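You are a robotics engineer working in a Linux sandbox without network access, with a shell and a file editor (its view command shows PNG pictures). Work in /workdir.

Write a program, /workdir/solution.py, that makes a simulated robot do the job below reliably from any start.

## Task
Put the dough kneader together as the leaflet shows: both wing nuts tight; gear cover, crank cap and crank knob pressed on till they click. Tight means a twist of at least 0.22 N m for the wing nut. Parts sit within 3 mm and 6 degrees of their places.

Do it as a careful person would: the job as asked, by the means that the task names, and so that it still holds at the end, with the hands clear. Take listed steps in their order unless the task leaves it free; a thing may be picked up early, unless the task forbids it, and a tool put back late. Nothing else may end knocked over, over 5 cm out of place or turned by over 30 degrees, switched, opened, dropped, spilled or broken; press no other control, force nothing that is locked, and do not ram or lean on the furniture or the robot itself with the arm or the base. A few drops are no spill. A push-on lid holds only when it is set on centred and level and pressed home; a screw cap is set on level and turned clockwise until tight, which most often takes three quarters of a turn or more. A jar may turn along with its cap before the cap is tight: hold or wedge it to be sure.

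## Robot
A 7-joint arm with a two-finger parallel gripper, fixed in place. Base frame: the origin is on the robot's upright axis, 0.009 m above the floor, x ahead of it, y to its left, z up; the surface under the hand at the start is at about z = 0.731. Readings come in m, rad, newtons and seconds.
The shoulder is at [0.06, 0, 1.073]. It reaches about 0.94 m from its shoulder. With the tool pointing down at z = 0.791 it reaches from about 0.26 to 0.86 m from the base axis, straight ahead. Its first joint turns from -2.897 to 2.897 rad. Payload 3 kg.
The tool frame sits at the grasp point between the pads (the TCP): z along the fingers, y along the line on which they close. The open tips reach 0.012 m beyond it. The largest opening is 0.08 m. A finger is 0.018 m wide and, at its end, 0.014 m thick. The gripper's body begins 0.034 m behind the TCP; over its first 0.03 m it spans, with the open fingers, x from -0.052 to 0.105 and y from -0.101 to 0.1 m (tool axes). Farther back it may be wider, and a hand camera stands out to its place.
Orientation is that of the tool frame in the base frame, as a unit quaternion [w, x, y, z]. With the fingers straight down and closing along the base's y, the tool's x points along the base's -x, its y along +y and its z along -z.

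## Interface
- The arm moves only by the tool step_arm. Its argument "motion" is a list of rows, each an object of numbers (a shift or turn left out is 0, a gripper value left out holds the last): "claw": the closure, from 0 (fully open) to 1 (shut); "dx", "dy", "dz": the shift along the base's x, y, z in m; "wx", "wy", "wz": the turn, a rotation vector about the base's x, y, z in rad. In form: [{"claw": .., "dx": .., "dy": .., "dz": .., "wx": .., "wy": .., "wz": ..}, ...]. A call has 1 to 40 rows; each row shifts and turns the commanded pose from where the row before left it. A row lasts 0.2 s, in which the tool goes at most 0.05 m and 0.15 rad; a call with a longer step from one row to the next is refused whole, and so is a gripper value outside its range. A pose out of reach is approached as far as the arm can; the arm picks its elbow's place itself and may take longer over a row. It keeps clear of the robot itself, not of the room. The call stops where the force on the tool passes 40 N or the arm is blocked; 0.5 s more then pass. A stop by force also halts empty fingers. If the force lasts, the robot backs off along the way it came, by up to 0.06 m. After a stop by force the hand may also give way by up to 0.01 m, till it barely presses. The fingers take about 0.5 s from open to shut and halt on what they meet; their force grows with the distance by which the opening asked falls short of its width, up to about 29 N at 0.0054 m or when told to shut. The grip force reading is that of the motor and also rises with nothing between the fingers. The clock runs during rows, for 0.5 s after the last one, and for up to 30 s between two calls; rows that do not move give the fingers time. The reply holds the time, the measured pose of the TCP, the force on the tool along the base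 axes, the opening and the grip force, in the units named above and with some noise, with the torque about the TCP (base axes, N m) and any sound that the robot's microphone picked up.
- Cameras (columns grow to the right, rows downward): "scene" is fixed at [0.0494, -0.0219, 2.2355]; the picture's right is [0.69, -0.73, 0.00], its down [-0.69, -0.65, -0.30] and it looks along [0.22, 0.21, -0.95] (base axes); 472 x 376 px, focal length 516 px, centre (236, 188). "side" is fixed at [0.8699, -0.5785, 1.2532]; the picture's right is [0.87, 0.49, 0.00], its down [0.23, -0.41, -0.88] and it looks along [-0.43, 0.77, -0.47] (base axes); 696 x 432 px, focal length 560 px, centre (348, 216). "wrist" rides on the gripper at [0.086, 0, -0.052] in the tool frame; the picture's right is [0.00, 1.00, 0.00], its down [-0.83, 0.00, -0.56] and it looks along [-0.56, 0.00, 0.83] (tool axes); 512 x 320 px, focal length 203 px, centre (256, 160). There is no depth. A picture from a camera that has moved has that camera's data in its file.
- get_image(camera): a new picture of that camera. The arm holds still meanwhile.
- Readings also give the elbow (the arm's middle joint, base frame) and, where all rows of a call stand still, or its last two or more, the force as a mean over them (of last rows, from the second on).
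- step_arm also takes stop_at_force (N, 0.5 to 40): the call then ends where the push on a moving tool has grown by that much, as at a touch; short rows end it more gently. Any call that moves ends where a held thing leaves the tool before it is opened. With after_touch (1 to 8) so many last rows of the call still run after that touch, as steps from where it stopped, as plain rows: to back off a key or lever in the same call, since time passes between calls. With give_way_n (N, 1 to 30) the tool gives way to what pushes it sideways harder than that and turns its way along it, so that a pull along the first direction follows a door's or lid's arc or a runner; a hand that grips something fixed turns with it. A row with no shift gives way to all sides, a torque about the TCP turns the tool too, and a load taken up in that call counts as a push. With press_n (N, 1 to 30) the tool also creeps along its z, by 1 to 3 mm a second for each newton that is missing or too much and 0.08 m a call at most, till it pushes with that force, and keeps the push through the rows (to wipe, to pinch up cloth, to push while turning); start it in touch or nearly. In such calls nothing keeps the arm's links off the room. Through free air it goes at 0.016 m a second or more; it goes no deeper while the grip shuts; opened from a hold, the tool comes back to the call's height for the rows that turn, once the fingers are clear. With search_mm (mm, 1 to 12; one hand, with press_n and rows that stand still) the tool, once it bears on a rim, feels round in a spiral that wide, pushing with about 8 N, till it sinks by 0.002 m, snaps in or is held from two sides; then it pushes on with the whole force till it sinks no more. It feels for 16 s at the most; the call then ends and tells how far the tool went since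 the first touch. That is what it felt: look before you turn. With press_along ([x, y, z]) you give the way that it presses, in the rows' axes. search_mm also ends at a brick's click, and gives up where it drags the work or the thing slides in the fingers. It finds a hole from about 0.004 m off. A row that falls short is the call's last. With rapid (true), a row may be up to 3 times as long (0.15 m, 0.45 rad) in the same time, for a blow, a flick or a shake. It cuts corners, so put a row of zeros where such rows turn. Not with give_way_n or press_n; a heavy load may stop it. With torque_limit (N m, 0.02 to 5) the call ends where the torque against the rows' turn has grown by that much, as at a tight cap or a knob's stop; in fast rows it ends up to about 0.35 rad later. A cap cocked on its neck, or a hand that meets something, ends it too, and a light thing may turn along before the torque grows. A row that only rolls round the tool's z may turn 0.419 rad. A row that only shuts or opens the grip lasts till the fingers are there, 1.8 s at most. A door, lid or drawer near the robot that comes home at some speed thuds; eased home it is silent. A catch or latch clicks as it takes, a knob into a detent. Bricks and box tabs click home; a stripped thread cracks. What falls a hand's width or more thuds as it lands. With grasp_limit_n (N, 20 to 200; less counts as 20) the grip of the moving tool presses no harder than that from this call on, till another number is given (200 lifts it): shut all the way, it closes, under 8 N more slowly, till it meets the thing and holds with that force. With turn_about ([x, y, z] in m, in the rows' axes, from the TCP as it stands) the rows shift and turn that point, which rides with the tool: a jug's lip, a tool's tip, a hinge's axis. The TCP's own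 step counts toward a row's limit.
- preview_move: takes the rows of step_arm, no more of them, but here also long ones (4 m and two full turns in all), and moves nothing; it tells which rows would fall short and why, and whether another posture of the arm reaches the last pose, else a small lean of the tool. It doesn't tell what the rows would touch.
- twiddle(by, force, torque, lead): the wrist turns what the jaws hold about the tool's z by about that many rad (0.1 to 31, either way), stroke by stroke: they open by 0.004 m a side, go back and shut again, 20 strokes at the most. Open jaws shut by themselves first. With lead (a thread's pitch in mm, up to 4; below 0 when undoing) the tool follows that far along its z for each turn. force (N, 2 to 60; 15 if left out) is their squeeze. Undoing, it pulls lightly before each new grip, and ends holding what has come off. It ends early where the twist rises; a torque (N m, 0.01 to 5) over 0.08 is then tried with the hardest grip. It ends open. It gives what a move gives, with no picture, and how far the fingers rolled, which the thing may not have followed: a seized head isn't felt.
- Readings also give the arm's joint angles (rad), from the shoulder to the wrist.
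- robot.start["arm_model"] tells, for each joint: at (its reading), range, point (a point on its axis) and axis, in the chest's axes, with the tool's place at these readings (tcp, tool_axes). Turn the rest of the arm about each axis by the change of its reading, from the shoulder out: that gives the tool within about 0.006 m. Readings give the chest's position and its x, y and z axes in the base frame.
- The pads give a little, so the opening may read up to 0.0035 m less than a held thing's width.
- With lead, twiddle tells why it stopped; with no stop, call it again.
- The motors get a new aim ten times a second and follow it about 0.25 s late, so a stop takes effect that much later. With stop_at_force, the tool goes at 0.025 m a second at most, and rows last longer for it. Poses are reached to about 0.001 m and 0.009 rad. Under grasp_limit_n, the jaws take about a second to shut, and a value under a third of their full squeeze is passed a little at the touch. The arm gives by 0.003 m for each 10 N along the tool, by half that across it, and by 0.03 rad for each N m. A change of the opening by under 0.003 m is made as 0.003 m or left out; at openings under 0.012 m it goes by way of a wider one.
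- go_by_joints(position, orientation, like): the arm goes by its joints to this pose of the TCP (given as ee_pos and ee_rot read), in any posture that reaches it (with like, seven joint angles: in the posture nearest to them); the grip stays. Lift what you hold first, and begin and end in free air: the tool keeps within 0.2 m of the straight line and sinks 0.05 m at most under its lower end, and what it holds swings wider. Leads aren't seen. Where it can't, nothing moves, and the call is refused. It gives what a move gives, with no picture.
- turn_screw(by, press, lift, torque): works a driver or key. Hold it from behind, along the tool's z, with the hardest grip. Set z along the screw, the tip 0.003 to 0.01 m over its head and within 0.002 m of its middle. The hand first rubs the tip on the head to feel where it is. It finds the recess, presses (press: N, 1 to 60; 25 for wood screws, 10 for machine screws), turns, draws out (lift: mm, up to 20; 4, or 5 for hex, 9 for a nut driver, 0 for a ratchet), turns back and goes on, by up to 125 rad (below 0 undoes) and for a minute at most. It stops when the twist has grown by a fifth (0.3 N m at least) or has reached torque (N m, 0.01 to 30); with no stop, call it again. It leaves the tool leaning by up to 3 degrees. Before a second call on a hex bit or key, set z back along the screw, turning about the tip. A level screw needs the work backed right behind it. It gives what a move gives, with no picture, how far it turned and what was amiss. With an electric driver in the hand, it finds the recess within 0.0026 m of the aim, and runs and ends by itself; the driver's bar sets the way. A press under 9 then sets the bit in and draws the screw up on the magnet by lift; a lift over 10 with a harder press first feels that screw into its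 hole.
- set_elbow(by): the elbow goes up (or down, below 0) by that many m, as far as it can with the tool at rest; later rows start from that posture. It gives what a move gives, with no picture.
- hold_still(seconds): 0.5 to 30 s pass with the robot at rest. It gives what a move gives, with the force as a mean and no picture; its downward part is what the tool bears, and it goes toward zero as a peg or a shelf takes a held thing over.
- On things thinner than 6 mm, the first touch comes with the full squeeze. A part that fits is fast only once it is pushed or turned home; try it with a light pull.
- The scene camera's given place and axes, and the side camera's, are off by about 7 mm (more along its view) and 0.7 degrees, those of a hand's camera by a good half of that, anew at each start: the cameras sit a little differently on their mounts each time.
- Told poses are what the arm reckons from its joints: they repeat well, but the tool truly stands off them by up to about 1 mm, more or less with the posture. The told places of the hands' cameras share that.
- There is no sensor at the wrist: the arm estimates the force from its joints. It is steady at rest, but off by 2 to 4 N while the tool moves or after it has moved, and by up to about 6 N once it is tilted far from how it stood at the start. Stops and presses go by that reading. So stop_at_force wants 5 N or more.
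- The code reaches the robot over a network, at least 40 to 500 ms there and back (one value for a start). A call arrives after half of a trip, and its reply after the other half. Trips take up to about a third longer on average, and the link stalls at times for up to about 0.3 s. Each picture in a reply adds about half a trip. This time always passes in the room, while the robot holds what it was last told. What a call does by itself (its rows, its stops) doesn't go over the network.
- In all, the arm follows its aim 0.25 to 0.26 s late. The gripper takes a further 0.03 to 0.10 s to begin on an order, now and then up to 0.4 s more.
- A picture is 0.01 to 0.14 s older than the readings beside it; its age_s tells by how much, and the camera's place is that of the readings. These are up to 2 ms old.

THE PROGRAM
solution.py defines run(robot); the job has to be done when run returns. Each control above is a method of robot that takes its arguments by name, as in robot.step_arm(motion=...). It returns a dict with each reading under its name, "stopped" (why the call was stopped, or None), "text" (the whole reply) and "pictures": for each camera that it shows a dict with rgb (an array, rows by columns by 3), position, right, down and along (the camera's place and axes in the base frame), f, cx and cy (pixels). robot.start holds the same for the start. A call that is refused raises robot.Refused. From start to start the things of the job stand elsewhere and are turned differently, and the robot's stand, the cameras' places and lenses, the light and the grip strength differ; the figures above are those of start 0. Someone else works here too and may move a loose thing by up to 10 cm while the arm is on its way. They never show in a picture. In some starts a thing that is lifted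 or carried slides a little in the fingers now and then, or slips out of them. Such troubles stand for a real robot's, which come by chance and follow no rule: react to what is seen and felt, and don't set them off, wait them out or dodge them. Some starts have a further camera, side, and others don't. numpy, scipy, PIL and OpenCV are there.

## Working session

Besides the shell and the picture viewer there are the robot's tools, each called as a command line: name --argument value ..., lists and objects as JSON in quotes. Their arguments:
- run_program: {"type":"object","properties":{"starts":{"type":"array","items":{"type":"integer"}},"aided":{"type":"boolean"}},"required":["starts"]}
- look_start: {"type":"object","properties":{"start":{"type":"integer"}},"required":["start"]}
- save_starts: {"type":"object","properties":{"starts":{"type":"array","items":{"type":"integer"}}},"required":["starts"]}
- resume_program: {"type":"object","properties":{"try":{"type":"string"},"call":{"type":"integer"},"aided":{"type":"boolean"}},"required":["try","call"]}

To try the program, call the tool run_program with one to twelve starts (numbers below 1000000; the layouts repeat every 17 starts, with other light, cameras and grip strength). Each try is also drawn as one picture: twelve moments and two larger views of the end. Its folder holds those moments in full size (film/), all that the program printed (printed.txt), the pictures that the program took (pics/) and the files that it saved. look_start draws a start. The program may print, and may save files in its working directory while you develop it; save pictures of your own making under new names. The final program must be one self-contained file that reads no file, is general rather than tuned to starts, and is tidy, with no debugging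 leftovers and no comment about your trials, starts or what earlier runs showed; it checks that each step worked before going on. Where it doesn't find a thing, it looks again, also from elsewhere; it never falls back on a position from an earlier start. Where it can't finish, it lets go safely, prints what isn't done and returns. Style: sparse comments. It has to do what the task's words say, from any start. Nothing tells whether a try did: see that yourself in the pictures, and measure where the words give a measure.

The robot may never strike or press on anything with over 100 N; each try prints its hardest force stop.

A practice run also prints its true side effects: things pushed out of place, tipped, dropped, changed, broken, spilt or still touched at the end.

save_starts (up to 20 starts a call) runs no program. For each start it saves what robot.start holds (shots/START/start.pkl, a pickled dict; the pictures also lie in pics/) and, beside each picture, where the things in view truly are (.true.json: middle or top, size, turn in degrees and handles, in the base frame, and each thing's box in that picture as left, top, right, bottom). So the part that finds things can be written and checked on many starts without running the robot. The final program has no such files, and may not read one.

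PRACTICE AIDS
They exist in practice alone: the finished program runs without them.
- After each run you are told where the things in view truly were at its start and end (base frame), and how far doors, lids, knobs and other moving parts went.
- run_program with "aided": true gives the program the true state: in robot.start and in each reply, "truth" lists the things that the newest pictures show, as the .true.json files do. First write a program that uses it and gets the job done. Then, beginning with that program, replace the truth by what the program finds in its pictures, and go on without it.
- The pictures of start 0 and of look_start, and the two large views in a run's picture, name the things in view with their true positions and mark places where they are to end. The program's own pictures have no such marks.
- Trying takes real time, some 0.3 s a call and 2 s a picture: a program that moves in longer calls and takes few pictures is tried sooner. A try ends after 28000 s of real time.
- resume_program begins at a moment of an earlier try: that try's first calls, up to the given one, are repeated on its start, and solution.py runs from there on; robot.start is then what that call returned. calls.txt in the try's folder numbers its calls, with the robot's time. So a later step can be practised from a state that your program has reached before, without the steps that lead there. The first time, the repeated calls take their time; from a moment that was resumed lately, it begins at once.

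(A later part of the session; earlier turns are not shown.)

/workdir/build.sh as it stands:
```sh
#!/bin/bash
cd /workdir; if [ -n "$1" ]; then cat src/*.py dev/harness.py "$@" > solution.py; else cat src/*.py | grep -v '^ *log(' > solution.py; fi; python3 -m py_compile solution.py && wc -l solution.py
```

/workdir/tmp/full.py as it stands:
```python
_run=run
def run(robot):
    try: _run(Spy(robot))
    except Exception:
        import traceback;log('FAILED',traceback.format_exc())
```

```bash
cd /workdir; ./build.sh; python3 dev/lint.py; grep -nE "open\(|log\(|save_state|truth|pickle|print\(" solution.py; grep -n "#" solution.py | grep -v -- "-----"; cat src/d_vision.py src/e_find.py | grep -v '^ *log('
```

```text
2042 solution.py
unused def run
unused in _between {'self'}
never read {'_'}
undefined set()
603:    r, g, b = cv2.split(np.log(cv2.GaussianBlur(view.rgb, (0, 0), 0.6) + np.float32(8)))
1914:                    print("A pop was heard, but nothing clicked when pressed again.")
2039:        print(f"Stopped: {trouble}.")
2042:    print("Not fitted: " + ", ".join(seat.name for seat in to_do) if to_do else "The kneader is put together.")
104:# A "hand" frame is the tool frame turned over: z up the fingers, x away from the camera.
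1716:    # These two share a step. The knob goes first, as pressing it would lever the cap off.
# ---------------------------------------------------------------- pictures and fitting

SLOPE_UNIT = np.float32(1 / 32)


def box_corners(low, high):
    return np.array([(x, y, z) for x in (low[0], high[0]) for y in (low[1], high[1]) for z in (low[2], high[2])])


def finger_boxes(opening):
    """Boxes (hand frame) round the pads and fingers."""
    half = opening / 2 / MM
    one = [((-9.5, half - 0.5, -12), (9.5, half + 14.5, 9)), ((-10.5, half + 2, 9), (10.5, half + 21, 20)),
           ((-11, half, 20), (11, half + 27, 45))]
    other = [((a[0], -b[1], a[2]), (b[0], -a[1], b[2])) for a, b in one]
    return np.array(one + other) * MM


def sample(image, uv):
    flat = uv.reshape(-1, 1, 2) if uv.ndim == 2 else uv
    values = cv2.remap(image, flat.astype(np.float32), None, cv2.INTER_LINEAR)
    return values[:, 0] if uv.ndim == 2 else values


class View:
    """A picture with its camera; correction is shared by all pictures of one camera."""

    def __init__(self, picture, correction, opening=None):
        axes = np.c_[picture["right"], picture["down"], picture["along"]]
        self.told = pose(picture["position"], Rotation.from_matrix(axes).as_rotvec())
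        self.hand = self.told @ inv(MOUNT)
        self.correction, self.f = correction, picture["f"]
        self.centre = vec(picture["cx"], picture["cy"]) - 0.5
        self.rgb = np.ascontiguousarray(picture["rgb"], np.uint8)
        self.free = np.zeros(self.rgb.shape[:2], np.uint8)
        self.free[3:-3, 3:-3] = 255
        self.covers, self.tints, self._shadows = [], {}, {}
        r, g, b = cv2.split(self.rgb.astype(np.float32))
        image = cv2.GaussianBlur(cv2.merge([(r + g + b) / 3, (r - g) * 0.7, ((r + g) / 2 - b) * 0.6]), (0, 0), 0.6)
        self.slopes = [cv2.Scharr(image, cv2.CV_32F, 1 - k, k).astype(np.int16) for k in (0, 1)]
        if opening is not None:
            self.free[-14:] = 0
            for low, high in finger_boxes(opening):
                uv = self.project(apply(self.hand, box_corners(low - 0.7 * MM, high + 0.7 * MM)))
                cv2.fillConvexPoly(self.free, cv2.convexHull(np.round(uv).astype(np.int32)), 0)

    @property
    def camera(self):
        return self.told @ self.correction

    def unexplained(self):
        """The free pixels that show no known thing."""
        mask = self.free.copy()
        for shape, T in self.covers:
            if T.tobytes() not in self._shadows:
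                self._shadows[T.tobytes()] = np.flatnonzero(cv2.dilate(silhouette(self, [(shape, T)]), np.ones((3, 3))))
            mask.flat[self._shadows[T.tobytes()]] = 0
        return mask

    def project(self, points):
        local = apply(inv(self.camera), points)
        return local[..., :2] / np.maximum(local[..., 2:], 0.005) * self.f + self.centre


class Outline:
    """The edges of a shape that one view shows."""
    WEAK = 2.5

    def __init__(self, shape, T, view, most=2000):
        self.view = view
        eye = view.camera[:3, 3]
        points, tangents = shape.edges(apply(inv(T), eye), most)
        world = apply(T, points)
        keep = sample(view.free, view.project(world)) == 255 if len(points) else np.zeros(0, bool)
        for other, place in view.covers:
            if keep.any():
                keep[keep] = ~other.hides(apply(inv(place), world[keep]), apply(inv(place), eye))
        self.points, self.tangents = points[keep], tangents[keep]

    def draw(self, T):
        uv = self.view.project(apply(T, self.points))
        way = self.view.project(apply(T, self.points + self.tangents * 1e-4)) - uv
        length = norm(way)
        return uv, unit(way)[:, ::-1] * (1, -1), length / max(length.max(), 1e-9)

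    def strength(self, uv, normals):
        """Gradient across the edge, and from 0 to 1 how much it looks like one."""
        gx, gy = (sample(slope, uv) * SLOPE_UNIT for slope in self.view.slopes)
        nx, ny = normals[..., :1].astype(np.float32), normals[..., 1:].astype(np.float32)
        across, along = ((gx * nx + gy * ny) ** 2).sum(-1), ((gy * nx - gx * ny) ** 2).sum(-1)
        return np.sqrt(across), across / (across + 4 * along + self.WEAK ** 2)

    def support(self, T, aside):
        uv, normals, weight = self.draw(T)
        return (self.strength(uv + aside, normals)[1] * weight).sum(), weight.sum()

    def search(self, T, reach):
        self.uv, self.normals, self.weight = self.draw(T)
        steps = np.arange(-np.ceil(reach) - 1, np.ceil(reach) + 1.5)
        slope, quality = self.strength(self.uv[:, None] + steps[:, None] * self.normals[:, None], self.normals[:, None])
        before, here, after = slope[:, :-2], slope[:, 1:-1], slope[:, 2:]
        peak = (here > before) & (here >= after)
        self.offsets = steps[1:-1] + peak * 0.5 * (after - before) / np.maximum(2 * here - before - after, 1e-6)
        self.quality = quality[:, 1:-1] * peak

    def pull(self, T, sigma):
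        """Jacobians for the shape's and the camera's twist, residuals and weights."""
        relative = inv(self.view.camera) @ T
        local = apply(relative, self.points)
        flat = local[:, :2] / local[:, 2:]
        moved = ((flat * self.view.f + self.view.centre - self.uv) * self.normals).sum(1)
        gaps = self.offsets - moved[:, None]
        votes = self.quality * np.exp(-0.5 * (gaps / sigma) ** 2)
        total = votes.sum(1) + 1e-9
        grade = np.c_[self.normals, -(self.normals * flat).sum(1)] * self.view.f / local[:, 2:]
        own = grade @ relative[:3, :3]
        return (np.c_[own, np.cross(self.points, own)], -np.c_[grade, np.cross(local, grade)],
                (votes * gaps).sum(1) / total, self.weight * total / (total + 0.25))


def outlines(shape, T, views):
    return [line for line in (Outline(shape, T, view) for view in views) if len(line.points) > 5]


def match(lines, T, aside=0):
    """From 0 to 1: how much of the expected edges the pictures show."""
    found, expected = np.sum([(0, 1e-6)] + [line.support(T, aside) for line in lines], 0)
    return found / expected


def fit(shape, T, views, slack, sigmas=(2.5, 1.5, 1.0, 0.7), about=None):
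    """Moves T till the edges agree. slack is the doubt (mm, degrees) along the axes of the frame about."""
    pivot = np.eye(4) if about is None else inv(T) @ about
    carry = np.kron(np.eye(2), pivot[:3, :3])
    carry[:3, 3:] = np.cross(pivot[:3, 3], pivot[:3, :3].T).T
    prior = 1 / (vec(*slack) * np.repeat((MM, np.pi / 180), 3) + 1e-7) ** 2
    first, lines = T @ pivot, []
    for stage, sigma in enumerate(sigmas):
        if stage % 2 == 0:
            lines = outlines(shape, T, views)
        for line in lines:
            line.search(T, 2.5 * sigma)
        for _ in range(4):
            drift = inv(first) @ T @ pivot
            H, g = np.diag(prior), -prior * np.r_[drift[:3, 3], turn_of(drift)]
            for line in lines:
                J, _, gap, weight = line.pull(T, sigma)
                J, weight = J @ carry, weight * 0.2 / sigma ** 2
                H, g = H + (J.T * weight) @ J / 1.5, g + J.T @ (weight * gap)
            step = np.linalg.solve(H, g)
            T = T @ pivot @ pose(step[:3], step[3:]) @ inv(pivot)
    return T, match(lines, T)


def calibrate(correction, shape, T, views):
    """Fits the camera's seat, in place, together with the pose of a level thing."""
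    for sigma in (8, 5, 3, 2, 1, 0.7, 0.7):
        prior = sigma ** 2 * np.r_[1, 1, 1, 1e9, 1e9, 1, np.full(3, 2e5), np.full(3, 1e5)]
        lines = outlines(shape, T, views)
        for line in lines:
            line.search(T, 2.5 * sigma)
        for _ in range(5):
            H, g = np.diag(prior), -prior * np.r_[np.zeros(6), correction[:3, 3], turn_of(correction)]
            for line in lines:
                own, seat, gap, weight = line.pull(T, sigma)
                J = np.c_[own, seat]
                H, g = H + (J.T * weight) @ J, g + J.T @ (weight * gap)
            steps = 1.5 * np.linalg.solve(H, g).reshape(2, 2, 3)
            T, correction[:] = T @ pose(*steps[0]), correction @ pose(*steps[1])
    return standing(T[:3, 3], yaw_of(T))


# ---------------------------------------------------------------- searching pictures

def ramp(values, low, high):
    return np.clip((values - low) / (high - low), 0, 1)


def level_grid(frame, xs, ys, cell):
    x, y = np.meshgrid(np.arange(*xs, cell), np.arange(*ys, cell))
    return apply(frame, np.dstack([x, y, 0 * x])).astype(np.float32)


def hue_of(view):
    """How warm, how yellow and how light each pixel is."""
    r, g, b = cv2.split(np.log(cv2.GaussianBlur(view.rgb, (0, 0), 0.6) + np.float32(8)))
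    return cv2.merge([r - g, g - b, np.maximum(np.maximum(r, g), b) - np.median(g[::4, ::4])])


def tint_map(view, tint):
    """From 0 to 1 for each pixel: how well its colour agrees with the tint."""
    if tint not in view.tints:
        warm, yellow, light = cv2.split(hue_of(view))
        if tint == "red":
            agrees = ramp(warm - yellow, 0.15, 0.35) * ramp(warm, 0.2, 0.45)
        elif tint == "brass":
            agrees = ramp(yellow - warm, 0.15, 0.35) * ramp(yellow, 0.3, 0.5)
        elif tint == "blue":
            agrees = ramp(-yellow, 0.05, 0.25) * ramp(-warm, 0.15, 0.35)
        elif tint == "black":
            agrees = ramp(-light, -0.3, 0.5) * ramp(-np.hypot(warm - 0.06, yellow - 0.06) - 0.2 * light, -0.24, -0.1)
        elif tint == "edgy":
            steepness = np.sqrt(sum(((slope * SLOPE_UNIT) ** 2).sum(-1) for slope in view.slopes))
            agrees = ramp(cv2.GaussianBlur(steepness.clip(0, 20), (0, 0), 2.2), 2, 8)
        else:
            agrees = ramp(-np.hypot(warm - 0.06, 0.7 * (yellow - 0.08)), -0.22, -0.1)
            darkest = -0.3 if tint == "white" else -1
            agrees = 0.3 + 0.7 * agrees if tint == "steel" else agrees * ramp(light, darkest, 0.2)
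        view.tints[tint] = (agrees * 255).astype(np.uint8)
    return view.tints[tint] / np.float32(255)


def silhouette(view, placed):
    mask = np.zeros_like(view.free)
    for shape, T in placed:
        faces = apply(T, shape.faces)
        ahead = (apply(inv(view.camera), faces)[..., 2] > 0.02).all(1)
        for face in np.round(view.project(faces[ahead]) * 8).astype(np.int32):
            cv2.fillConvexPoly(mask, face, 255, cv2.LINE_8, 3)
    return mask


def worth(view, points):
    """How well the view shows these places: near and steep is best."""
    way = view.camera[:3, 3] - points
    return (sample(view.free, view.project(points)) == 255) * np.maximum(way[..., 2], 0) / norm(way) ** 3


def best_views(views, kind, place, count):
    around = place + at_height(polygon(kind.span, 6), 0)
    merits = [worth(view, np.r_[around, [place]]).sum() for view in views]
    return [views[k] for k in np.argsort(merits)[::-1][:count] if merits[k] > 0]


def ridges(image, half):
    """What belongs to straight lines that are longer than twice half."""
    strokes = [cv2.line(np.zeros((2 * half + 1,) * 2, np.uint8), half - end, half + end, 1)
               for end in np.round(polygon(half, 32)[:16]).astype(int)]
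    return np.max([cv2.morphologyEx(image, cv2.MORPH_OPEN, stroke) for stroke in strokes], 0)


def likely_places(kind, views, grid, rest=np.eye(4)):
    """The places of a level grid above which the kind's tint shows in all views, best first, and how well."""
    cell, heights = norm(grid[0, 1] - grid[0, 0]), apply(rest, kind.spots)[:, 2] + kind.floors.mean()
    total, weights = np.zeros((2, len(heights)) + grid.shape[:2])
    for view in views:
        agrees, unexplained = tint_map(view, kind.tint), view.unexplained()
        if kind.tint in ("white", "silver", "steel", "black") and kind.blob < 25 * MM:
            agrees = agrees * tint_map(view, "edgy")
        for k, height in enumerate(heights):
            uv = view.project(grid + UP * height)
            known = sample(unexplained, uv) < 128
            weight = worth(view, grid + UP * height) * np.where(known, 0.2, 1)
            share = cv2.GaussianBlur(sample(agrees, uv) * ~known, (0, 0), 0.5 * kind.blob / cell)
            total[k] += weight * np.sqrt(share)
            weights[k] += weight
    shares = (total / (weights + 3)) ** 2
    blobs = [share - cv2.GaussianBlur(share, (0, 0), 1.5 * kind.span / cell) for share in shares]
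    merit = np.prod(np.maximum(blobs, 0), 0) ** (1 / len(heights))
    merit -= ridges(merit.astype(np.float32), int(max(1.6 * kind.size, 0.022) / cell))
    peaks = (merit == maximum_filter(merit, int(2 * kind.blob / cell) + 3)) & (merit > 0.01)
    peaks &= norm(grid[..., :2] - SHOULDER[:2]) < 0.97
    order = np.argsort(-merit[peaks])
    return grid[peaks][order], merit[peaks][order]


def edge_maps(view, low, high, slop):
    """For eight directions: whether an edge lies within slop pixels, in a window of the picture."""
    gx, gy = (slope[low[1]:high[1], low[0]:high[0]] * SLOPE_UNIT for slope in view.slopes)
    xx, xy, yy = ((a * b).sum(-1) for a, b in ((gx, gx), (gx, gy), (gy, gy)))
    maps = []
    for angle in np.arange(8) * np.pi / 8:
        c, s = np.float32(heading(angle)[:2])
        across = xx * c * c + 2 * xy * c * s + yy * s * s
        quality = across / (4 * (xx + yy) - 3 * across + 16)
        maps.append(cv2.GaussianBlur(cv2.dilate(quality, np.ones((2 * int(slop) + 1,) * 2)), (0, 0), 0.4 + slop / 2))
    maps = np.array(maps)
    return maps - 0.5 * maps.mean(0)


def scan(kind, poses, shifts, views, slop):
    """Tries every pose at every shift and gives each pose at its best shift, best first."""
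    totals, counts = np.zeros((len(poses), len(shifts))), np.full(len(poses), 8.0)
    middle = apply(poses[0], kind.middle)
    room = box_corners(middle + shifts.min(0) - kind.size, middle + shifts.max(0) + kind.size)
    for view in views:
        corners = np.clip(view.project(room), 0, view.free.shape[::-1]).astype(int)
        low, high = corners.min(0), corners.max(0)
        if (high - low).min() < 6:
            continue
        maps = edge_maps(view, low, high, slop * view.f / norm(view.camera[:3, 3] - middle))
        for k, T in enumerate(poses):
            line = Outline(kind.shape, T, view, most=140)
            if len(line.points) > 5:
                _, normals, weight = line.draw(T)
                ways = np.round(np.arctan2(normals[:, 1], normals[:, 0]) * 8 / np.pi).astype(int) % 8
                uv = view.project(apply(T, line.points) + shifts[:, None])
                uv = np.clip(uv - low + 0.5, 0, high - low - 1).astype(int)
                totals[k] += maps[ways, uv[..., 1], uv[..., 0]] @ weight
                counts[k] += weight.sum()
    return [pose(shifts[totals[k].argmax()]) @ poses[k] for k in np.argsort(-totals.max(1) / counts)]


def tint_share(kind, T, views):
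    masks = [(silhouette(view, [(kind.shape, T)]) & view.free) > 0 for view in views]
    return sum(tint_map(view, kind.tint)[mask].sum() for view, mask in zip(views, masks)) / (np.sum(masks) + 1)


def merit_of(kind, T, views):
    """Near 1 where the pictures show this kind at T."""
    lines = outlines(kind.shape, T, views)
    chance = np.median([match(lines, T, aside) for aside in polygon(24, 6)])
    edges = (match(lines, T) - 0.6 * chance) / kind.typical
    askew = min(abs(norm(tilt_of(T)) - norm(tilt_of(rest))) for rest in kind.rests)
    posture = ramp(askew, 1.3, 0.35) * (1 if T[2, 2] > 0.9 else 0.92)
    return edges * posture * ramp(tint_share(kind, T, views), -0.2, 0.35)


def evidence(kind, T, views):
    """Grows with every edge that the pose explains and shrinks with every one that it makes up."""
    return sum(np.dot(line.support(T, 0), (1, -0.3)) for line in outlines(kind.shape, T, views))


def refine(kind, T, views, blur):
    about = pose(apply(T, kind.middle))
    rough, tries = np.geomspace(blur, 1.5, 2 + int(blur / 2)), []
    for tilt, bonus in ((0, 0.02), (15, 0)):
        moved, _ = fit(kind.shape, T, views, (15, 15, 9, tilt, tilt, 15), rough, about)
        moved, edges = fit(kind.shape, moved, views, (4, 4, 3, tilt / 3, tilt / 3, 9), (1.5, 1, 0.7, 0.7), about)
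        tries.append((moved, edges + bonus))
    T, _ = max(tries, key=second)
    return T, merit_of(kind, T, views)


def identify(kind, place, views, rest):
    """The best pose of the kind, resting in that way near a place on the table, and its merit."""
    rest = pose(-apply(rest, kind.middle) * (1, 1, 0)) @ rest
    views = best_views(views, kind, place + apply(rest, kind.middle), 4)
    span = norm(apply(rest, kind.shape.cloud)[:, :2]).max()
    step = max(span / 14, 1.3 * MM)
    period = kind.period if abs(rest[2, 2]) > 0.999 else TURN
    turns = max(1, int(np.ceil(period * span / step / 2.5)))
    poses = [standing(place, k * period / turns) @ rest for k in range(turns)]
    across = np.arange(-10, 11) * step
    shifts = np.array([(x, y, z) for x in across for y in across for z in kind.floors])
    best = scan(kind, poses, shifts, views, step / 2)[:2]
    return max((refine(kind, T, views, 2 + step / 2 / MM) for T in best), key=second)


def levelled(kind, T, views):
    """The pose in close views; a tilt that is too small to be seen counts as none."""
    T, _ = fit(kind.shape, T, views, (2, 2, 2, 3, 3, 3 if kind.period else 0), (1.5, 1, 0.7, 0.7))
    if norm(tilt_of(T)) * kind.size > 0.7 * MM:
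        return T
    level = standing(apply(T, kind.middle), yaw_of(T)) @ pose(-kind.middle)
    return fit(kind.shape, level, views, (1, 1, 1, 0, 0, 3 if kind.period else 0), (1, 0.7))[0]


def keyed(kind, T, views):
    """Turns a toothed wheel by whole teeth till its hexagon agrees."""
    shape = HEXES[kind.name]
    tries = [fit(shape, T @ spin(angle), views, (0.2, 0.2, 0.2, 0, 0, 15)) for angle in np.arange(4) * TURN / 24]
    seen = yaw_of(inv(T) @ max(tries, key=second)[0])
    return T @ spin(min(np.arange(0, 3.1, kind.period), key=lambda angle: abs(wrap(seen - angle, TURN / 6))))


def depth_in(mask):
    return cv2.distanceTransform(mask.astype(np.uint8), cv2.DIST_L2, 3) * Ground.CELL


def opened(mask, r):
    """The mask without what is narrower than a disc of radius r."""
    return mask & (depth_in(depth_in(mask) < r) < 1.4 * r)


class Ground:
    """A map round the base: bare table, wooden boards and foreign things such as the leaflet."""
    CELL, BOARD = 3 * MM, 8 * MM

    def __init__(self, frame):
        self.grid = level_grid(frame, (-0.62, 0.66), (-0.26, 0.46), self.CELL)
        self.frame = standing(self.grid[0, 0], yaw_of(frame))
        self.behind = apply(inv(frame), self.grid)[..., 1] > 0
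        self.mess = self.inland = self.boards = self.foreign = np.zeros_like(self.behind)
        self.fence = np.zeros((0, 3))

    def chart(self, views):
        uvs = [view.project(self.grid) for view in views]
        weights = np.array([worth(view, self.grid) for view in views])
        seen = weights.any(0)
        weights *= [sample(view.unexplained(), uv) == 255 for view, uv in zip(views, uvs)]
        weights /= weights.sum(0) + 1e-6
        hues = np.array([sample(hue_of(view), uv)[..., :2] for view, uv in zip(views, uvs)])
        means = (hues * weights[..., None]).sum(0)[weights.any(0)]
        warm, yellow = np.moveaxis(hues - np.median(means[means[:, 0] < np.quantile(means[:, 0], 0.4)], 0), -1, 0)
        bare = (weights * ((abs(warm - yellow) < 0.19) & (abs(warm) < 0.19))).sum(0)
        wood = (weights * ((abs(warm - 0.48) < 0.22) & (abs(yellow - 0.26) < 0.16))).sum(0)
        self.foreign = opened((bare + wood < 0.3) & (weights.any(0) | ~seen), 0.03) & self.behind
        off_table, off_wood = ~opened(bare > 0.4, 0.006), ~opened(wood > 0.4, 0.006)
        self.boards = (depth_in(off_wood) < depth_in(off_table)) & ~opened(off_wood, 0.05)
        outline = cv2.convexHull(cv2.findNonZero(np.uint8(opened(bare > 0.4, 0.012))))
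        self.inland = depth_in(np.pad(cv2.fillConvexPoly(np.zeros(bare.shape, np.uint8), outline, 1), 1))[1:-1, 1:-1]
        edges = sum(weight * sample(tint_map(view, "edgy"), uv) for view, uv, weight in zip(views, uvs, weights))
        self.mess = edges + ramp(bare + wood, 0.6, 0) + 0.15 * self.boards + 9 * np.exp(-self.inland / 0.008)
        heights = np.minimum(3 * depth_in(self.foreign), 0.25)
        rim = self.foreign & (heights < 0.25)
        self.fence = (self.grid + heights[..., None] * UP)[::2, ::4][rim[::2, ::4]]

    def at(self, layer, points):
        cells = np.round(apply(inv(self.frame), points)[..., 1::-1] / self.CELL).astype(int)
        return layer[tuple(np.moveaxis(np.clip(cells, 0, np.array(layer.shape) - 1), -1, 0))]

    def floor(self, points):
        return self.frame[2, 3] + self.BOARD * self.at(self.boards, points)
```

```bash
cd /workdir; cp solution.py bak/final_036.py; md5sum solution.py
```

```text
0af822ceb21a621f953db2ac030f3043  solution.py
```

run_program --starts '[91,92,93,94,95,96,97,98,99,100,101,102]'

```text
start 91: the program ran to its end; ended at 1919 s after 1028 calls; force stops 0; side effects: none; picture: runs/036_start91/film.png
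truly, at the start (base frame, m): kneader base middle [0.523, 0.383, 0.812], turned -55.0 degrees; kneader bowl middle [0.381, 0.764, 0.794], turned -132.0 degrees; drive shaft middle [0.42, 0.547, 0.813], turned -56.0 degrees; dough blade middle [0.188, 0.694, 0.77], turned 59.0 degrees; pillar sleeve middle [0.529, 0.619, 0.801], turned -56.0 degrees; pillar sleeve middle [0.474, 0.583, 0.801], turned -56.0 degrees; kneader bridge middle [0.754, 0.054, 0.775], turned 34.0 degrees; post washer middle [0.543, 0.137, 0.757], turned -56.0 degrees; post washer middle [0.574, 0.091, 0.757], turned -56.0 degrees; brass bush middle [0.707, 0.107, 0.756], turned -56.0 degrees; large gear middle [0.904, 0.219, 0.749], turned 140.0 degrees; steel pinion middle [0.758, 0.147, 0.777], turned -56.0 degrees; kneader crank middle [0.448, 0.233, 0.754], turned 163.0 degrees; breaker rod middle [0.293, 0.541, 0.789], turned -56.0 degrees; water dripper middle [0.38, 0.352, 0.762], turned 151.0 degrees; wing nut middle [0.813, -0.046, 0.75], turned 173.0 degrees
truly, at the end (base frame, m): kneader base middle [0.523, 0.383, 0.812], turned -55.0 degrees; kneader bowl middle [0.523, 0.384, 0.806], turned -163.0 degrees; drive shaft middle [0.523, 0.384, 0.835], turned -57.0 degrees; dough blade middle [0.532, 0.39, 0.799], turned 64.0 degrees; pillar sleeve middle [0.454, 0.482, 0.813], turned -73.0 degrees; pillar sleeve middle [0.592, 0.285, 0.813], turned -63.0 degrees; kneader bridge middle [0.523, 0.384, 0.88], turned -55.0 degrees; post washer middle [0.455, 0.482, 0.874], turned 17.0 degrees; post washer middle [0.592, 0.285, 0.874], turned 57.0 degrees; brass bush middle [0.523, 0.384, 0.873], turned -56.0 degrees; large gear middle [0.523, 0.384, 0.89], turned -55.0 degrees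; steel pinion middle [0.542, 0.356, 0.902], turned -55.0 degrees; kneader crank middle [0.56, 0.33, 0.921], turned -54.0 degrees; breaker rod middle [0.491, 0.43, 0.849], turned -32.0 degrees; water dripper middle [0.567, 0.322, 0.879], turned -96.0 degrees; wing nut middle [0.592, 0.285, 0.884], turned -51.0 degrees
The kneader is put together.

start 92: the program ran to its end; ended at 1737 s after 958 calls; force stops 0; side effects: none; picture: runs/036_start92/film.png
truly, at the start (base frame, m): kneader base middle [0.429, -0.207, 0.802], turned -102.0 degrees; kneader bowl middle [0.598, 0.164, 0.784], turned 67.0 degrees; drive shaft middle [0.47, -0.007, 0.803], turned -103.0 degrees; dough blade middle [0.382, 0.185, 0.763], turned 13.0 degrees; pillar sleeve middle [0.597, -0.036, 0.791], turned -103.0 degrees; pillar sleeve middle [0.533, -0.021, 0.791], turned -103.0 degrees; kneader bridge middle [0.341, -0.588, 0.765], turned -13.0 degrees; post washer middle [0.256, -0.378, 0.747], turned -103.0 degrees; post washer middle [0.244, -0.432, 0.747], turned -103.0 degrees; brass bush middle [0.347, -0.517, 0.746], turned -103.0 degrees; large gear middle [0.48, -0.543, 0.747], turned -103.0 degrees; steel pinion middle [0.635, -0.558, 0.759], turned 69.0 degrees; kneader crank middle [0.61, -0.612, 0.744], turned -12.0 degrees; breaker rod middle [0.378, 0.081, 0.779], turned -103.0 degrees; water dripper middle [0.292, 0.037, 0.752], turned 174.0 degrees; wing nut middle [0.28, -0.169, 0.739], turned -178.0 degrees
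truly, at the end (base frame, m): kneader base middle [0.429, -0.207, 0.802], turned -102.0 degrees; kneader bowl middle [0.429, -0.206, 0.796], turned 92.0 degrees; drive shaft middle [0.429, -0.206, 0.825], turned -164.0 degrees; dough blade middle [0.439, -0.208, 0.789], turned 16.0 degrees; pillar sleeve middle [0.403, -0.325, 0.803], turned -91.0 degrees; pillar sleeve middle [0.454, -0.089, 0.803], turned -80.0 degrees; kneader bridge middle [0.429, -0.207, 0.87], turned -102.0 degrees; post washer middle [0.454, -0.09, 0.864], turned -179.0 degrees; post washer middle [0.403, -0.324, 0.864], turned 172.0 degrees; brass bush middle [0.43, -0.207, 0.863], turned -117.0 degrees; large gear middle [0.429, -0.206, 0.88], turned -104.0 degrees; steel pinion middle [0.422, -0.24, 0.892], turned -102.0 degrees; kneader crank middle [0.415, -0.271, 0.911], turned -102.0 degrees; breaker rod middle [0.441, -0.153, 0.839], turned -81.0 degrees; water dripper middle [0.413, -0.282, 0.869], turned 74.0 degrees; wing nut middle [0.454, -0.089, 0.874], turned -91.0 degrees
The kneader is put together.

start 93: the program ran to its end; ended at 1693 s after 662 calls; force stops 0; side effects: none; picture: runs/036_start93/film.png
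truly, at the start (base frame, m): kneader base middle [0.377, 0.405, 0.821], turned -39.0 degrees; kneader bowl middle [0.157, 0.677, 0.803], turned -41.0 degrees; drive shaft middle [0.214, 0.529, 0.822], turned -41.0 degrees; dough blade middle [0.022, 0.529, 0.782], turned -129.0 degrees; pillar sleeve middle [0.299, 0.628, 0.81], turned -41.0 degrees; pillar sleeve middle [0.256, 0.578, 0.81], turned -41.0 degrees; kneader bridge middle [0.668, 0.145, 0.784], turned 49.0 degrees; post washer middle [0.443, 0.167, 0.766], turned -41.0 degrees; post washer middle [0.485, 0.131, 0.766], turned -41.0 degrees; brass bush middle [0.609, 0.183, 0.765], turned -41.0 degrees; large gear middle [0.781, 0.447, 0.758], turned 16.0 degrees; steel pinion middle [0.378, 0.147, 0.778], turned 147.0 degrees; kneader crank middle [0.58, 0.287, 0.771], turned -41.0 degrees; breaker rod middle [0.093, 0.488, 0.798], turned -41.0 degrees; water dripper middle [0.347, 0.236, 0.771], turned 165.0 degrees; wing nut middle [0.523, 0.108, 0.766], turned 103.0 degrees
truly, at the end (base frame, m): kneader base middle [0.377, 0.405, 0.821], turned -39.0 degrees; kneader bowl middle [0.378, 0.405, 0.815], turned -85.0 degrees; drive shaft middle [0.377, 0.405, 0.844], turned -103.0 degrees; dough blade middle [0.367, 0.407, 0.808], turned -163.0 degrees; pillar sleeve middle [0.285, 0.481, 0.822], turned -29.0 degrees; pillar sleeve middle [0.47, 0.329, 0.822], turned -23.0 degrees; kneader bridge middle [0.377, 0.405, 0.889], turned -40.0 degrees; post washer middle [0.285, 0.482, 0.883], turned 54.0 degrees; post washer middle [0.47, 0.329, 0.883], turned -137.0 degrees; brass bush middle [0.617, 0.19, 0.765], turned -41.0 degrees; large gear middle [0.73, -0.004, 0.758], turned 0.0 degrees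; steel pinion middle [0.378, 0.147, 0.778], turned 147.0 degrees; kneader crank middle [0.589, 0.294, 0.771], turned -41.0 degrees; breaker rod middle [0.093, 0.488, 0.798], turned -41.0 degrees; water dripper middle [0.347, 0.236, 0.771], turned 165.0 degrees; wing nut middle [0.821, 0.107, 0.758], turned -90.0 degrees
Stopped: the nut could not be fitted.
Not fitted: nut, nut, bush, gear, pinion, cover, dripper, rod, crank, knob, cap

start 94: the program ran to its end; ended at 1808 s after 982 calls; force stops 0; side effects: none; picture: runs/036_start94/film.png
truly, at the start (base frame, m): kneader base middle [0.412, 0.492, 0.806], turned -45.0 degrees; kneader bowl middle [0.21, 0.778, 0.788], turned -45.0 degrees; drive shaft middle [0.256, 0.626, 0.808], turned -45.0 degrees; dough blade middle [0.173, 0.499, 0.766], turned 26.0 degrees; pillar sleeve middle [0.348, 0.718, 0.795], turned -45.0 degrees; pillar sleeve middle [0.302, 0.672, 0.795], turned -45.0 degrees; kneader bridge middle [0.681, 0.209, 0.769], turned 45.0 degrees; post washer middle [0.458, 0.248, 0.751], turned -45.0 degrees; post washer middle [0.497, 0.209, 0.751], turned -45.0 degrees; brass bush middle [0.624, 0.252, 0.75], turned -45.0 degrees; large gear middle [0.811, 0.45, 0.743], turned 124.0 degrees; steel pinion middle [0.511, 0.154, 0.771], turned -172.0 degrees; kneader crank middle [0.689, 0.079, 0.748], turned 85.0 degrees; breaker rod middle [0.132, 0.594, 0.783], turned -45.0 degrees; water dripper middle [0.01, 0.724, 0.757], turned 40.0 degrees; wing nut middle [0.275, 0.455, 0.744], turned -61.0 degrees
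truly, at the end (base frame, m): kneader base middle [0.412, 0.492, 0.806], turned -45.0 degrees; kneader bowl middle [0.412, 0.492, 0.8], turned -60.0 degrees; drive shaft middle [0.412, 0.492, 0.83], turned -43.0 degrees; dough blade middle [0.415, 0.482, 0.793], turned -43.0 degrees; pillar sleeve middle [0.327, 0.576, 0.807], turned -51.0 degrees; pillar sleeve middle [0.497, 0.407, 0.807], turned -20.0 degrees; kneader bridge middle [0.412, 0.492, 0.874], turned -45.0 degrees; post washer middle [0.497, 0.407, 0.868], turned -128.0 degrees; post washer middle [0.327, 0.576, 0.868], turned 31.0 degrees; brass bush middle [0.412, 0.493, 0.867], turned -118.0 degrees; large gear middle [0.412, 0.492, 0.884], turned 135.0 degrees; steel pinion middle [0.435, 0.468, 0.896], turned -45.0 degrees; kneader crank middle [0.457, 0.446, 0.915], turned -44.0 degrees; breaker rod middle [0.372, 0.531, 0.843], turned -34.0 degrees; water dripper middle [0.466, 0.44, 0.874], turned 57.0 degrees; wing nut middle [0.326, 0.576, 0.878], turned 143.0 degrees
The kneader is put together.

start 95: the program ran to its end; ended at 2093 s after 1042 calls; force stops 0; side effects: none; picture: runs/036_start95/film.png
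truly, at the start (base frame, m): kneader base middle [0.441, 0.371, 0.821], turned -42.0 degrees; kneader bowl middle [0.214, 0.65, 0.803], turned -42.0 degrees; drive shaft middle [0.269, 0.501, 0.823], turned -42.0 degrees; dough blade middle [0.051, 0.574, 0.783], turned -30.0 degrees; pillar sleeve middle [0.355, 0.598, 0.81], turned -42.0 degrees; pillar sleeve middle [0.312, 0.549, 0.81], turned -42.0 degrees; kneader bridge middle [0.716, 0.109, 0.784], turned 48.0 degrees; post washer middle [0.492, 0.135, 0.766], turned -42.0 degrees; post washer middle [0.533, 0.098, 0.766], turned -42.0 degrees; brass bush middle [0.657, 0.148, 0.766], turned -42.0 degrees; large gear middle [0.81, 0.36, 0.759], turned -19.0 degrees; steel pinion middle [0.732, 0.218, 0.786], turned -57.0 degrees; kneader crank middle [0.561, 0.163, 0.771], turned -52.0 degrees; breaker rod middle [0.147, 0.462, 0.798], turned -42.0 degrees; water dripper middle [0.233, 0.359, 0.772], turned 111.0 degrees; wing nut middle [0.309, 0.302, 0.759], turned -31.0 degrees
truly, at the end (base frame, m): kneader base middle [0.441, 0.371, 0.821], turned -42.0 degrees; kneader bowl middle [0.442, 0.372, 0.815], turned -75.0 degrees; drive shaft middle [0.442, 0.372, 0.845], turned -102.0 degrees; dough blade middle [0.445, 0.362, 0.809], turned -43.0 degrees; pillar sleeve middle [0.353, 0.452, 0.822], turned -27.0 degrees; pillar sleeve middle [0.53, 0.29, 0.822], turned -27.0 degrees; kneader bridge middle [0.441, 0.371, 0.889], turned -42.0 degrees; post washer middle [0.53, 0.29, 0.883], turned -163.0 degrees; post washer middle [0.353, 0.452, 0.883], turned -133.0 degrees; brass bush middle [0.441, 0.372, 0.883], turned -48.0 degrees; large gear middle [0.442, 0.372, 0.9], turned -43.0 degrees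; steel pinion middle [0.466, 0.348, 0.911], turned -42.0 degrees; kneader crank middle [0.489, 0.327, 0.93], turned -42.0 degrees; breaker rod middle [0.4, 0.409, 0.858], turned -19.0 degrees; water dripper middle [0.498, 0.321, 0.889], turned 152.0 degrees; wing nut middle [0.53, 0.29, 0.893], turned -23.0 degrees
The kneader is put together.

start 96: the program ran to its end; ended at 2304 s after 1131 calls; force stops 0; side effects: none; picture: runs/036_start96/film.png
truly, at the start (base frame, m): kneader base middle [0.374, -0.3, 0.816], turned -129.0 degrees; kneader bowl middle [0.7, -0.048, 0.798], turned -25.0 degrees; drive shaft middle [0.51, -0.15, 0.818], turned -131.0 degrees; dough blade middle [0.582, 0.119, 0.774], turned 13.0 degrees; pillar sleeve middle [0.608, -0.235, 0.805], turned -131.0 degrees; pillar sleeve middle [0.559, -0.192, 0.805], turned -131.0 degrees; kneader bridge middle [0.124, -0.602, 0.779], turned -41.0 degrees; post washer middle [0.147, -0.378, 0.761], turned -131.0 degrees; post washer middle [0.111, -0.419, 0.761], turned -131.0 degrees; brass bush middle [0.162, -0.543, 0.761], turned -131.0 degrees; large gear middle [0.249, -0.608, 0.762], turned -150.0 degrees; steel pinion middle [0.058, -0.441, 0.781], turned -71.0 degrees; kneader crank middle [0.23, -0.236, 0.758], turned 93.0 degrees; breaker rod middle [0.469, -0.029, 0.793], turned -131.0 degrees; water dripper middle [0.278, -0.177, 0.767], turned -130.0 degrees; wing nut middle [0.468, -0.71, 0.754], turned 150.0 degrees
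truly, at the end (base frame, m): kneader base middle [0.371, -0.301, 0.816], turned -128.0 degrees; kneader bowl middle [0.371, -0.302, 0.81], turned -135.0 degrees; drive shaft middle [0.371, -0.301, 0.84], turned 172.0 degrees; dough blade middle [0.379, -0.308, 0.804], turned -8.0 degrees; pillar sleeve middle [0.297, -0.396, 0.817], turned -119.0 degrees; pillar sleeve middle [0.444, -0.206, 0.817], turned -102.0 degrees; kneader bridge middle [0.371, -0.301, 0.884], turned -128.0 degrees; post washer middle [0.444, -0.206, 0.878], turned 129.0 degrees; post washer middle [0.298, -0.396, 0.878], turned 143.0 degrees; brass bush middle [0.371, -0.301, 0.878], turned -57.0 degrees; large gear middle [0.371, -0.301, 0.895], turned -128.0 degrees; steel pinion middle [0.351, -0.327, 0.906], turned 52.0 degrees; kneader crank middle [0.332, -0.352, 0.926], turned -128.0 degrees; breaker rod middle [0.406, -0.257, 0.853], turned -112.0 degrees; water dripper middle [0.326, -0.361, 0.884], turned 167.0 degrees; wing nut middle [0.444, -0.205, 0.888], turned -121.0 degrees
The kneader is put together.

start 97: the program ran to its end; ended at 2059 s after 994 calls; force stops 0; side effects: none; picture: runs/036_start97/film.png
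truly, at the start (base frame, m): kneader base middle [0.42, 0.449, 0.807], turned -40.0 degrees; kneader bowl middle [0.155, 0.764, 0.789], turned 22.0 degrees; drive shaft middle [0.252, 0.568, 0.809], turned -40.0 degrees; dough blade middle [0.009, 0.575, 0.767], turned -25.0 degrees; pillar sleeve middle [0.335, 0.668, 0.796], turned -40.0 degrees; pillar sleeve middle [0.294, 0.618, 0.796], turned -40.0 degrees; kneader bridge middle [0.714, 0.192, 0.77], turned 50.0 degrees; post washer middle [0.488, 0.21, 0.752], turned -40.0 degrees; post washer middle [0.531, 0.175, 0.752], turned -40.0 degrees; brass bush middle [0.653, 0.229, 0.752], turned -40.0 degrees; large gear middle [0.842, 0.164, 0.745], turned 44.0 degrees; steel pinion middle [0.648, 0.318, 0.772], turned -180.0 degrees; kneader crank middle [0.419, 0.261, 0.749], turned -68.0 degrees; breaker rod middle [0.132, 0.525, 0.784], turned -40.0 degrees; water dripper middle [0.185, 0.472, 0.766], turned 64.0 degrees; wing nut middle [0.27, 0.381, 0.745], turned -169.0 degrees
truly, at the end (base frame, m): kneader base middle [0.42, 0.449, 0.807], turned -40.0 degrees; kneader bowl middle [0.42, 0.449, 0.801], turned -12.0 degrees; drive shaft middle [0.42, 0.449, 0.831], turned -103.0 degrees; dough blade middle [0.423, 0.439, 0.795], turned -43.0 degrees; pillar sleeve middle [0.328, 0.525, 0.808], turned -45.0 degrees; pillar sleeve middle [0.512, 0.371, 0.808], turned -17.0 degrees; kneader bridge middle [0.419, 0.449, 0.875], turned -40.0 degrees; post washer middle [0.328, 0.526, 0.869], turned 37.0 degrees; post washer middle [0.512, 0.372, 0.869], turned 59.0 degrees; brass bush middle [0.42, 0.449, 0.869], turned -99.0 degrees; large gear middle [0.42, 0.449, 0.886], turned 139.0 degrees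; steel pinion middle [0.445, 0.427, 0.897], turned -39.0 degrees; kneader crank middle [0.469, 0.407, 0.917], turned -39.0 degrees; breaker rod middle [0.377, 0.485, 0.844], turned -20.0 degrees; water dripper middle [0.477, 0.401, 0.875], turned 17.0 degrees; wing nut middle [0.512, 0.372, 0.879], turned -27.0 degrees
The kneader is put together.

start 98: the program ran to its end; ended at 2419 s after 1081 calls; force stops 0; side effects: none; picture: runs/036_start98/film.png
truly, at the start (base frame, m): kneader base middle [0.418, 0.505, 0.805], turned -34.0 degrees; kneader bowl middle [0.116, 0.786, 0.787], turned 43.0 degrees; drive shaft middle [0.239, 0.606, 0.807], turned -34.0 degrees; dough blade middle [0.192, 0.46, 0.762], turned -10.0 degrees; pillar sleeve middle [0.311, 0.714, 0.794], turned -34.0 degrees; pillar sleeve middle [0.275, 0.66, 0.794], turned -34.0 degrees; kneader bridge middle [0.738, 0.281, 0.768], turned 56.0 degrees; post washer middle [0.512, 0.275, 0.75], turned -34.0 degrees; post washer middle [0.557, 0.245, 0.75], turned -34.0 degrees; brass bush middle [0.674, 0.312, 0.75], turned -34.0 degrees; large gear middle [0.729, 0.402, 0.751], turned -116.0 degrees; steel pinion middle [0.769, 0.536, 0.762], turned 71.0 degrees; kneader crank middle [0.635, 0.249, 0.755], turned -124.0 degrees; breaker rod middle [0.124, 0.55, 0.782], turned -34.0 degrees; water dripper middle [0.424, 0.338, 0.756], turned 71.0 degrees; wing nut middle [0.286, 0.436, 0.743], turned 84.0 degrees
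truly, at the end (base frame, m): kneader base middle [0.418, 0.505, 0.805], turned -34.0 degrees; kneader bowl middle [0.419, 0.506, 0.799], turned 20.0 degrees; drive shaft middle [0.419, 0.506, 0.829], turned -96.0 degrees; dough blade middle [0.423, 0.497, 0.793], turned -36.0 degrees; pillar sleeve middle [0.519, 0.439, 0.806], turned -28.0 degrees; pillar sleeve middle [0.318, 0.571, 0.806], turned -5.0 degrees; kneader bridge middle [0.418, 0.505, 0.873], turned -34.0 degrees; post washer middle [0.319, 0.572, 0.867], turned 56.0 degrees; post washer middle [0.519, 0.439, 0.867], turned 61.0 degrees; brass bush middle [0.418, 0.505, 0.867], turned 6.0 degrees; large gear middle [0.419, 0.506, 0.884], turned 145.0 degrees; steel pinion middle [0.446, 0.487, 0.895], turned 147.0 degrees; kneader crank middle [0.472, 0.47, 0.915], turned -33.0 degrees; breaker rod middle [0.371, 0.537, 0.842], turned -4.0 degrees; water dripper middle [0.48, 0.464, 0.873], turned 145.0 degrees; wing nut middle [0.318, 0.571, 0.877], turned -23.0 degrees
The kneader is put together.

start 99: the program ran to its end; ended at 1991 s after 1052 calls; force stops 0; side effects: none; picture: runs/036_start99/film.png
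truly, at the start (base frame, m): kneader base middle [0.242, 0.408, 0.815], turned -30.0 degrees; kneader bowl middle [-0.01, 0.661, 0.797], turned -32.0 degrees; drive shaft middle [0.07, 0.524, 0.817], turned -32.0 degrees; dough blade middle [-0.183, 0.519, 0.777], turned -140.0 degrees; pillar sleeve middle [0.138, 0.634, 0.804], turned -32.0 degrees; pillar sleeve middle [0.104, 0.579, 0.804], turned -32.0 degrees; kneader bridge middle [0.578, 0.214, 0.778], turned 58.0 degrees; post washer middle [0.352, 0.201, 0.76], turned -32.0 degrees; post washer middle [0.399, 0.172, 0.76], turned -32.0 degrees; brass bush middle [0.513, 0.243, 0.76], turned -32.0 degrees; large gear middle [0.662, 0.187, 0.753], turned 59.0 degrees; steel pinion middle [0.458, 0.158, 0.78], turned -122.0 degrees; kneader crank middle [0.469, 0.341, 0.765], turned -32.0 degrees; breaker rod middle [-0.043, 0.465, 0.792], turned -32.0 degrees; water dripper middle [0.102, 0.306, 0.766], turned -74.0 degrees; wing nut middle [0.228, 0.265, 0.753], turned 139.0 degrees
truly, at the end (base frame, m): kneader base middle [0.242, 0.408, 0.815], turned -30.0 degrees; kneader bowl middle [0.242, 0.409, 0.809], turned -83.0 degrees; drive shaft middle [0.242, 0.409, 0.839], turned -31.0 degrees; dough blade middle [0.231, 0.409, 0.803], turned -151.0 degrees; pillar sleeve middle [0.269, 0.591, 0.796], turned -102.0 degrees; pillar sleeve middle [0.138, 0.468, 0.816], turned -43.0 degrees; kneader bridge middle [0.578, 0.214, 0.778], turned 58.0 degrees; brass bush middle [0.513, 0.243, 0.76], turned -32.0 degrees; large gear middle [0.662, 0.187, 0.753], turned 59.0 degrees; steel pinion middle [0.458, 0.158, 0.78], turned -122.0 degrees; kneader crank middle [0.469, 0.341, 0.765], turned -32.0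 degrees; breaker rod middle [-0.043, 0.465, 0.792], turned -32.0 degrees; water dripper middle [0.102, 0.306, 0.766], turned -74.0 degrees; wing nut middle [0.385, 0.552, 0.753], turned -180.0 degrees; wing nut middle [0.625, 0.054, 0.753], turned -90.0 degrees; gear cover middle [0.504, 0.408, 0.767], turned -32.0 degrees
Stopped: the sleeve could not be fitted.
Not fitted: sleeve, sleeve, bridge, washer, washer, nut, nut, bush, gear, pinion, cover, dripper, rod, crank, knob, cap

start 100: the program ran to its end; ended at 2115 s after 996 calls; force stops 0; side effects: none; picture: runs/036_start100/film.png
truly, at the start (base frame, m): kneader base middle [0.486, -0.056, 0.802], turned -93.0 degrees; kneader bowl middle [0.582, 0.389, 0.783], turned 120.0 degrees; drive shaft middle [0.482, 0.149, 0.803], turned -93.0 degrees; dough blade middle [0.391, 0.31, 0.763], turned -93.0 degrees; pillar sleeve middle [0.612, 0.142, 0.791], turned -93.0 degrees; pillar sleeve middle [0.547, 0.146, 0.791], turned -93.0 degrees; kneader bridge middle [0.454, -0.445, 0.765], turned -3.0 degrees; post washer middle [0.334, -0.253, 0.747], turned -93.0 degrees; post washer middle [0.331, -0.308, 0.747], turned -93.0 degrees; brass bush middle [0.448, -0.375, 0.746], turned -93.0 degrees; large gear middle [0.697, -0.375, 0.739], turned 111.0 degrees; steel pinion middle [0.512, -0.252, 0.767], turned 83.0 degrees; kneader crank middle [0.345, 0.0, 0.744], turned 26.0 degrees; breaker rod middle [0.376, 0.22, 0.779], turned -93.0 degrees; water dripper middle [0.315, 0.116, 0.752], turned 106.0 degrees; wing nut middle [0.319, -0.073, 0.74], turned 158.0 degrees
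truly, at the end (base frame, m): kneader base middle [0.485, -0.056, 0.802], turned -93.0 degrees; kneader bowl middle [0.485, -0.056, 0.796], turned 165.0 degrees; drive shaft middle [0.485, -0.056, 0.825], turned -152.0 degrees; dough blade middle [0.479, -0.065, 0.789], turned -94.0 degrees; pillar sleeve middle [0.491, 0.064, 0.803], turned -99.0 degrees; pillar sleeve middle [0.479, -0.176, 0.803], turned -77.0 degrees; kneader bridge middle [0.485, -0.057, 0.87], turned -93.0 degrees; post washer middle [0.492, 0.064, 0.864], turned -171.0 degrees; post washer middle [0.479, -0.176, 0.864], turned -9.0 degrees; brass bush middle [0.485, -0.056, 0.863], turned -88.0 degrees; large gear middle [0.485, -0.056, 0.88], turned 88.0 degrees; steel pinion middle [0.483, -0.09, 0.892], turned 86.0 degrees; kneader crank middle [0.481, -0.122, 0.911], turned -94.0 degrees; breaker rod middle [0.488, -0.001, 0.839], turned -81.0 degrees; water dripper middle [0.481, -0.132, 0.869], turned -34.0 degrees; wing nut middle [0.491, 0.064, 0.874], turned -83.0 degrees
The kneader is put together.

start 101: the program ran to its end; ended at 2282 s after 977 calls; force stops 0; side effects: none; picture: runs/036_start101/film.png
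truly, at the start (base frame, m): kneader base middle [0.359, -0.315, 0.808], turned -120.0 degrees; kneader bowl middle [0.598, 0.007, 0.79], turned 45.0 degrees; drive shaft middle [0.466, -0.135, 0.81], turned -121.0 degrees; dough blade middle [0.45, 0.138, 0.767], turned 109.0 degrees; pillar sleeve middle [0.577, -0.202, 0.797], turned -121.0 degrees; pillar sleeve middle [0.521, -0.168, 0.797], turned -121.0 degrees; kneader bridge middle [0.162, -0.647, 0.771], turned -31.0 degrees; post washer middle [0.147, -0.421, 0.753], turned -121.0 degrees; post washer middle [0.118, -0.468, 0.753], turned -121.0 degrees; brass bush middle [0.19, -0.582, 0.752], turned -121.0 degrees; large gear middle [0.414, -0.688, 0.745], turned 59.0 degrees; steel pinion middle [0.105, -0.76, 0.765], turned 164.0 degrees; kneader crank middle [0.288, -0.536, 0.758], turned -121.0 degrees; breaker rod middle [0.405, -0.022, 0.785], turned -121.0 degrees; water dripper middle [0.194, -0.233, 0.759], turned -146.0 degrees; wing nut middle [0.227, -0.298, 0.746], turned -139.0 degrees
truly, at the end (base frame, m): kneader base middle [0.359, -0.314, 0.808], turned -120.0 degrees; kneader bowl middle [0.36, -0.314, 0.802], turned 30.0 degrees; drive shaft middle [0.36, -0.314, 0.832], turned 180.0 degrees; dough blade middle [0.369, -0.319, 0.795], turned 0.0 degrees; pillar sleeve middle [0.299, -0.419, 0.809], turned -114.0 degrees; pillar sleeve middle [0.418, -0.21, 0.809], turned -84.0 degrees; kneader bridge middle [0.359, -0.315, 0.876], turned -120.0 degrees; post washer middle [0.418, -0.21, 0.87], turned 152.0 degrees; post washer middle [0.299, -0.419, 0.87], turned -34.0 degrees; brass bush middle [0.359, -0.315, 0.869], turned -52.0 degrees; large gear middle [0.359, -0.315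, 0.886], turned 60.0 degrees; steel pinion middle [0.342, -0.343, 0.898], turned -119.0 degrees; kneader crank middle [0.326, -0.371, 0.917], turned -119.0 degrees; breaker rod middle [0.388, -0.266, 0.845], turned -83.0 degrees; water dripper middle [0.322, -0.38, 0.876], turned -64.0 degrees; wing nut middle [0.418, -0.21, 0.88], turned -107.0 degrees
The kneader is put together.

start 102: the program ran to its end; ended at 5822 s after 2532 calls; force stops 1, the hardest at 40 N; side effects: none; picture: runs/036_start102/film.png
truly, at the start (base frame, m): kneader base middle [0.422, 0.288, 0.81], turned -45.0 degrees; kneader bowl middle [0.219, 0.653, 0.792], turned 132.0 degrees; drive shaft middle [0.285, 0.436, 0.812], turned -49.0 degrees; dough blade middle [0.028, 0.505, 0.772], turned 132.0 degrees; pillar sleeve middle [0.384, 0.521, 0.8], turned -49.0 degrees; pillar sleeve middle [0.335, 0.479, 0.8], turned -49.0 degrees; kneader bridge middle [0.677, -0.012, 0.774], turned 41.0 degrees; post washer middle [0.458, 0.044, 0.756], turned -49.0 degrees; post washer middle [0.494, 0.002, 0.756], turned -49.0 degrees; brass bush middle [0.624, 0.035, 0.755], turned -49.0 degrees; large gear middle [0.84, 0.206, 0.748], turned -123.0 degrees; steel pinion middle [0.587, 0.143, 0.776], turned -78.0 degrees; kneader crank middle [0.355, 0.117, 0.753], turned 136.0 degrees; breaker rod middle [0.16, 0.414, 0.788], turned -49.0 degrees; water dripper middle [0.105, 0.458, 0.769], turned 4.0 degrees; wing nut middle [0.498, -0.075, 0.75], turned 22.0 degrees
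truly, at the end (base frame, m): kneader base middle [0.421, 0.288, 0.81], turned -45.0 degrees; kneader bowl middle [0.422, 0.289, 0.804], turned 84.0 degrees; drive shaft middle [0.422, 0.289, 0.834], turned -106.0 degrees; dough blade middle [0.429, 0.296, 0.798], turned 74.0 degrees; pillar sleeve middle [0.506, 0.203, 0.812], turned -51.0 degrees; pillar sleeve middle [0.337, 0.373, 0.812], turned -14.0 degrees; kneader bridge middle [0.421, 0.288, 0.879], turned -45.0 degrees; post washer middle [0.337, 0.374, 0.873], turned 65.0 degrees; post washer middle [0.506, 0.203, 0.873], turned 53.0 degrees; brass bush middle [0.422, 0.288, 0.872], turned -42.0 degrees; large gear middle [0.422, 0.289, 0.889], turned -45.0 degrees; steel pinion middle [0.552, 0.201, 0.748], turned 81.0 degrees; kneader crank middle [0.355, 0.117, 0.753], turned 136.0 degrees; breaker rod middle [0.16, 0.414, 0.788], turned -49.0 degrees; water dripper middle [0.105, 0.458, 0.769], turned 4.0 degrees; wing nut middle [0.337, 0.373, 0.883], turned -41.0 degrees
Stopped: the pinion could not be fitted.
Not fitted: pinion, cover, dripper, rod, crank, knob, cap
```

```bash
cd /workdir; ls runs/036_start93; sed -n '400,404p' runs/036_start93/calls.txt | cut -c1-300; ls runs/036_start93/pics | tail -3; python3 - <<'E'
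import cv2
ims=[cv2.imread(f'/workdir/runs/036_start{s}/film.png')[600:] for s in (93,99,102)]
import numpy as np
cv2.imwrite('/workdir/tmp/a.png',np.vstack(ims))
E
./build.sh tmp/full.py
```

```text
calls.txt
film
film.png
pics
printed.txt
solution.py
400 979.8 s step_arm
401 981.1 s step_arm
402 983.8 s step_arm
403 984.3 s get_image
404 990.6 s step_arm
717_wrist.png
719_wrist.json
719_wrist.png
2117 solution.py
```

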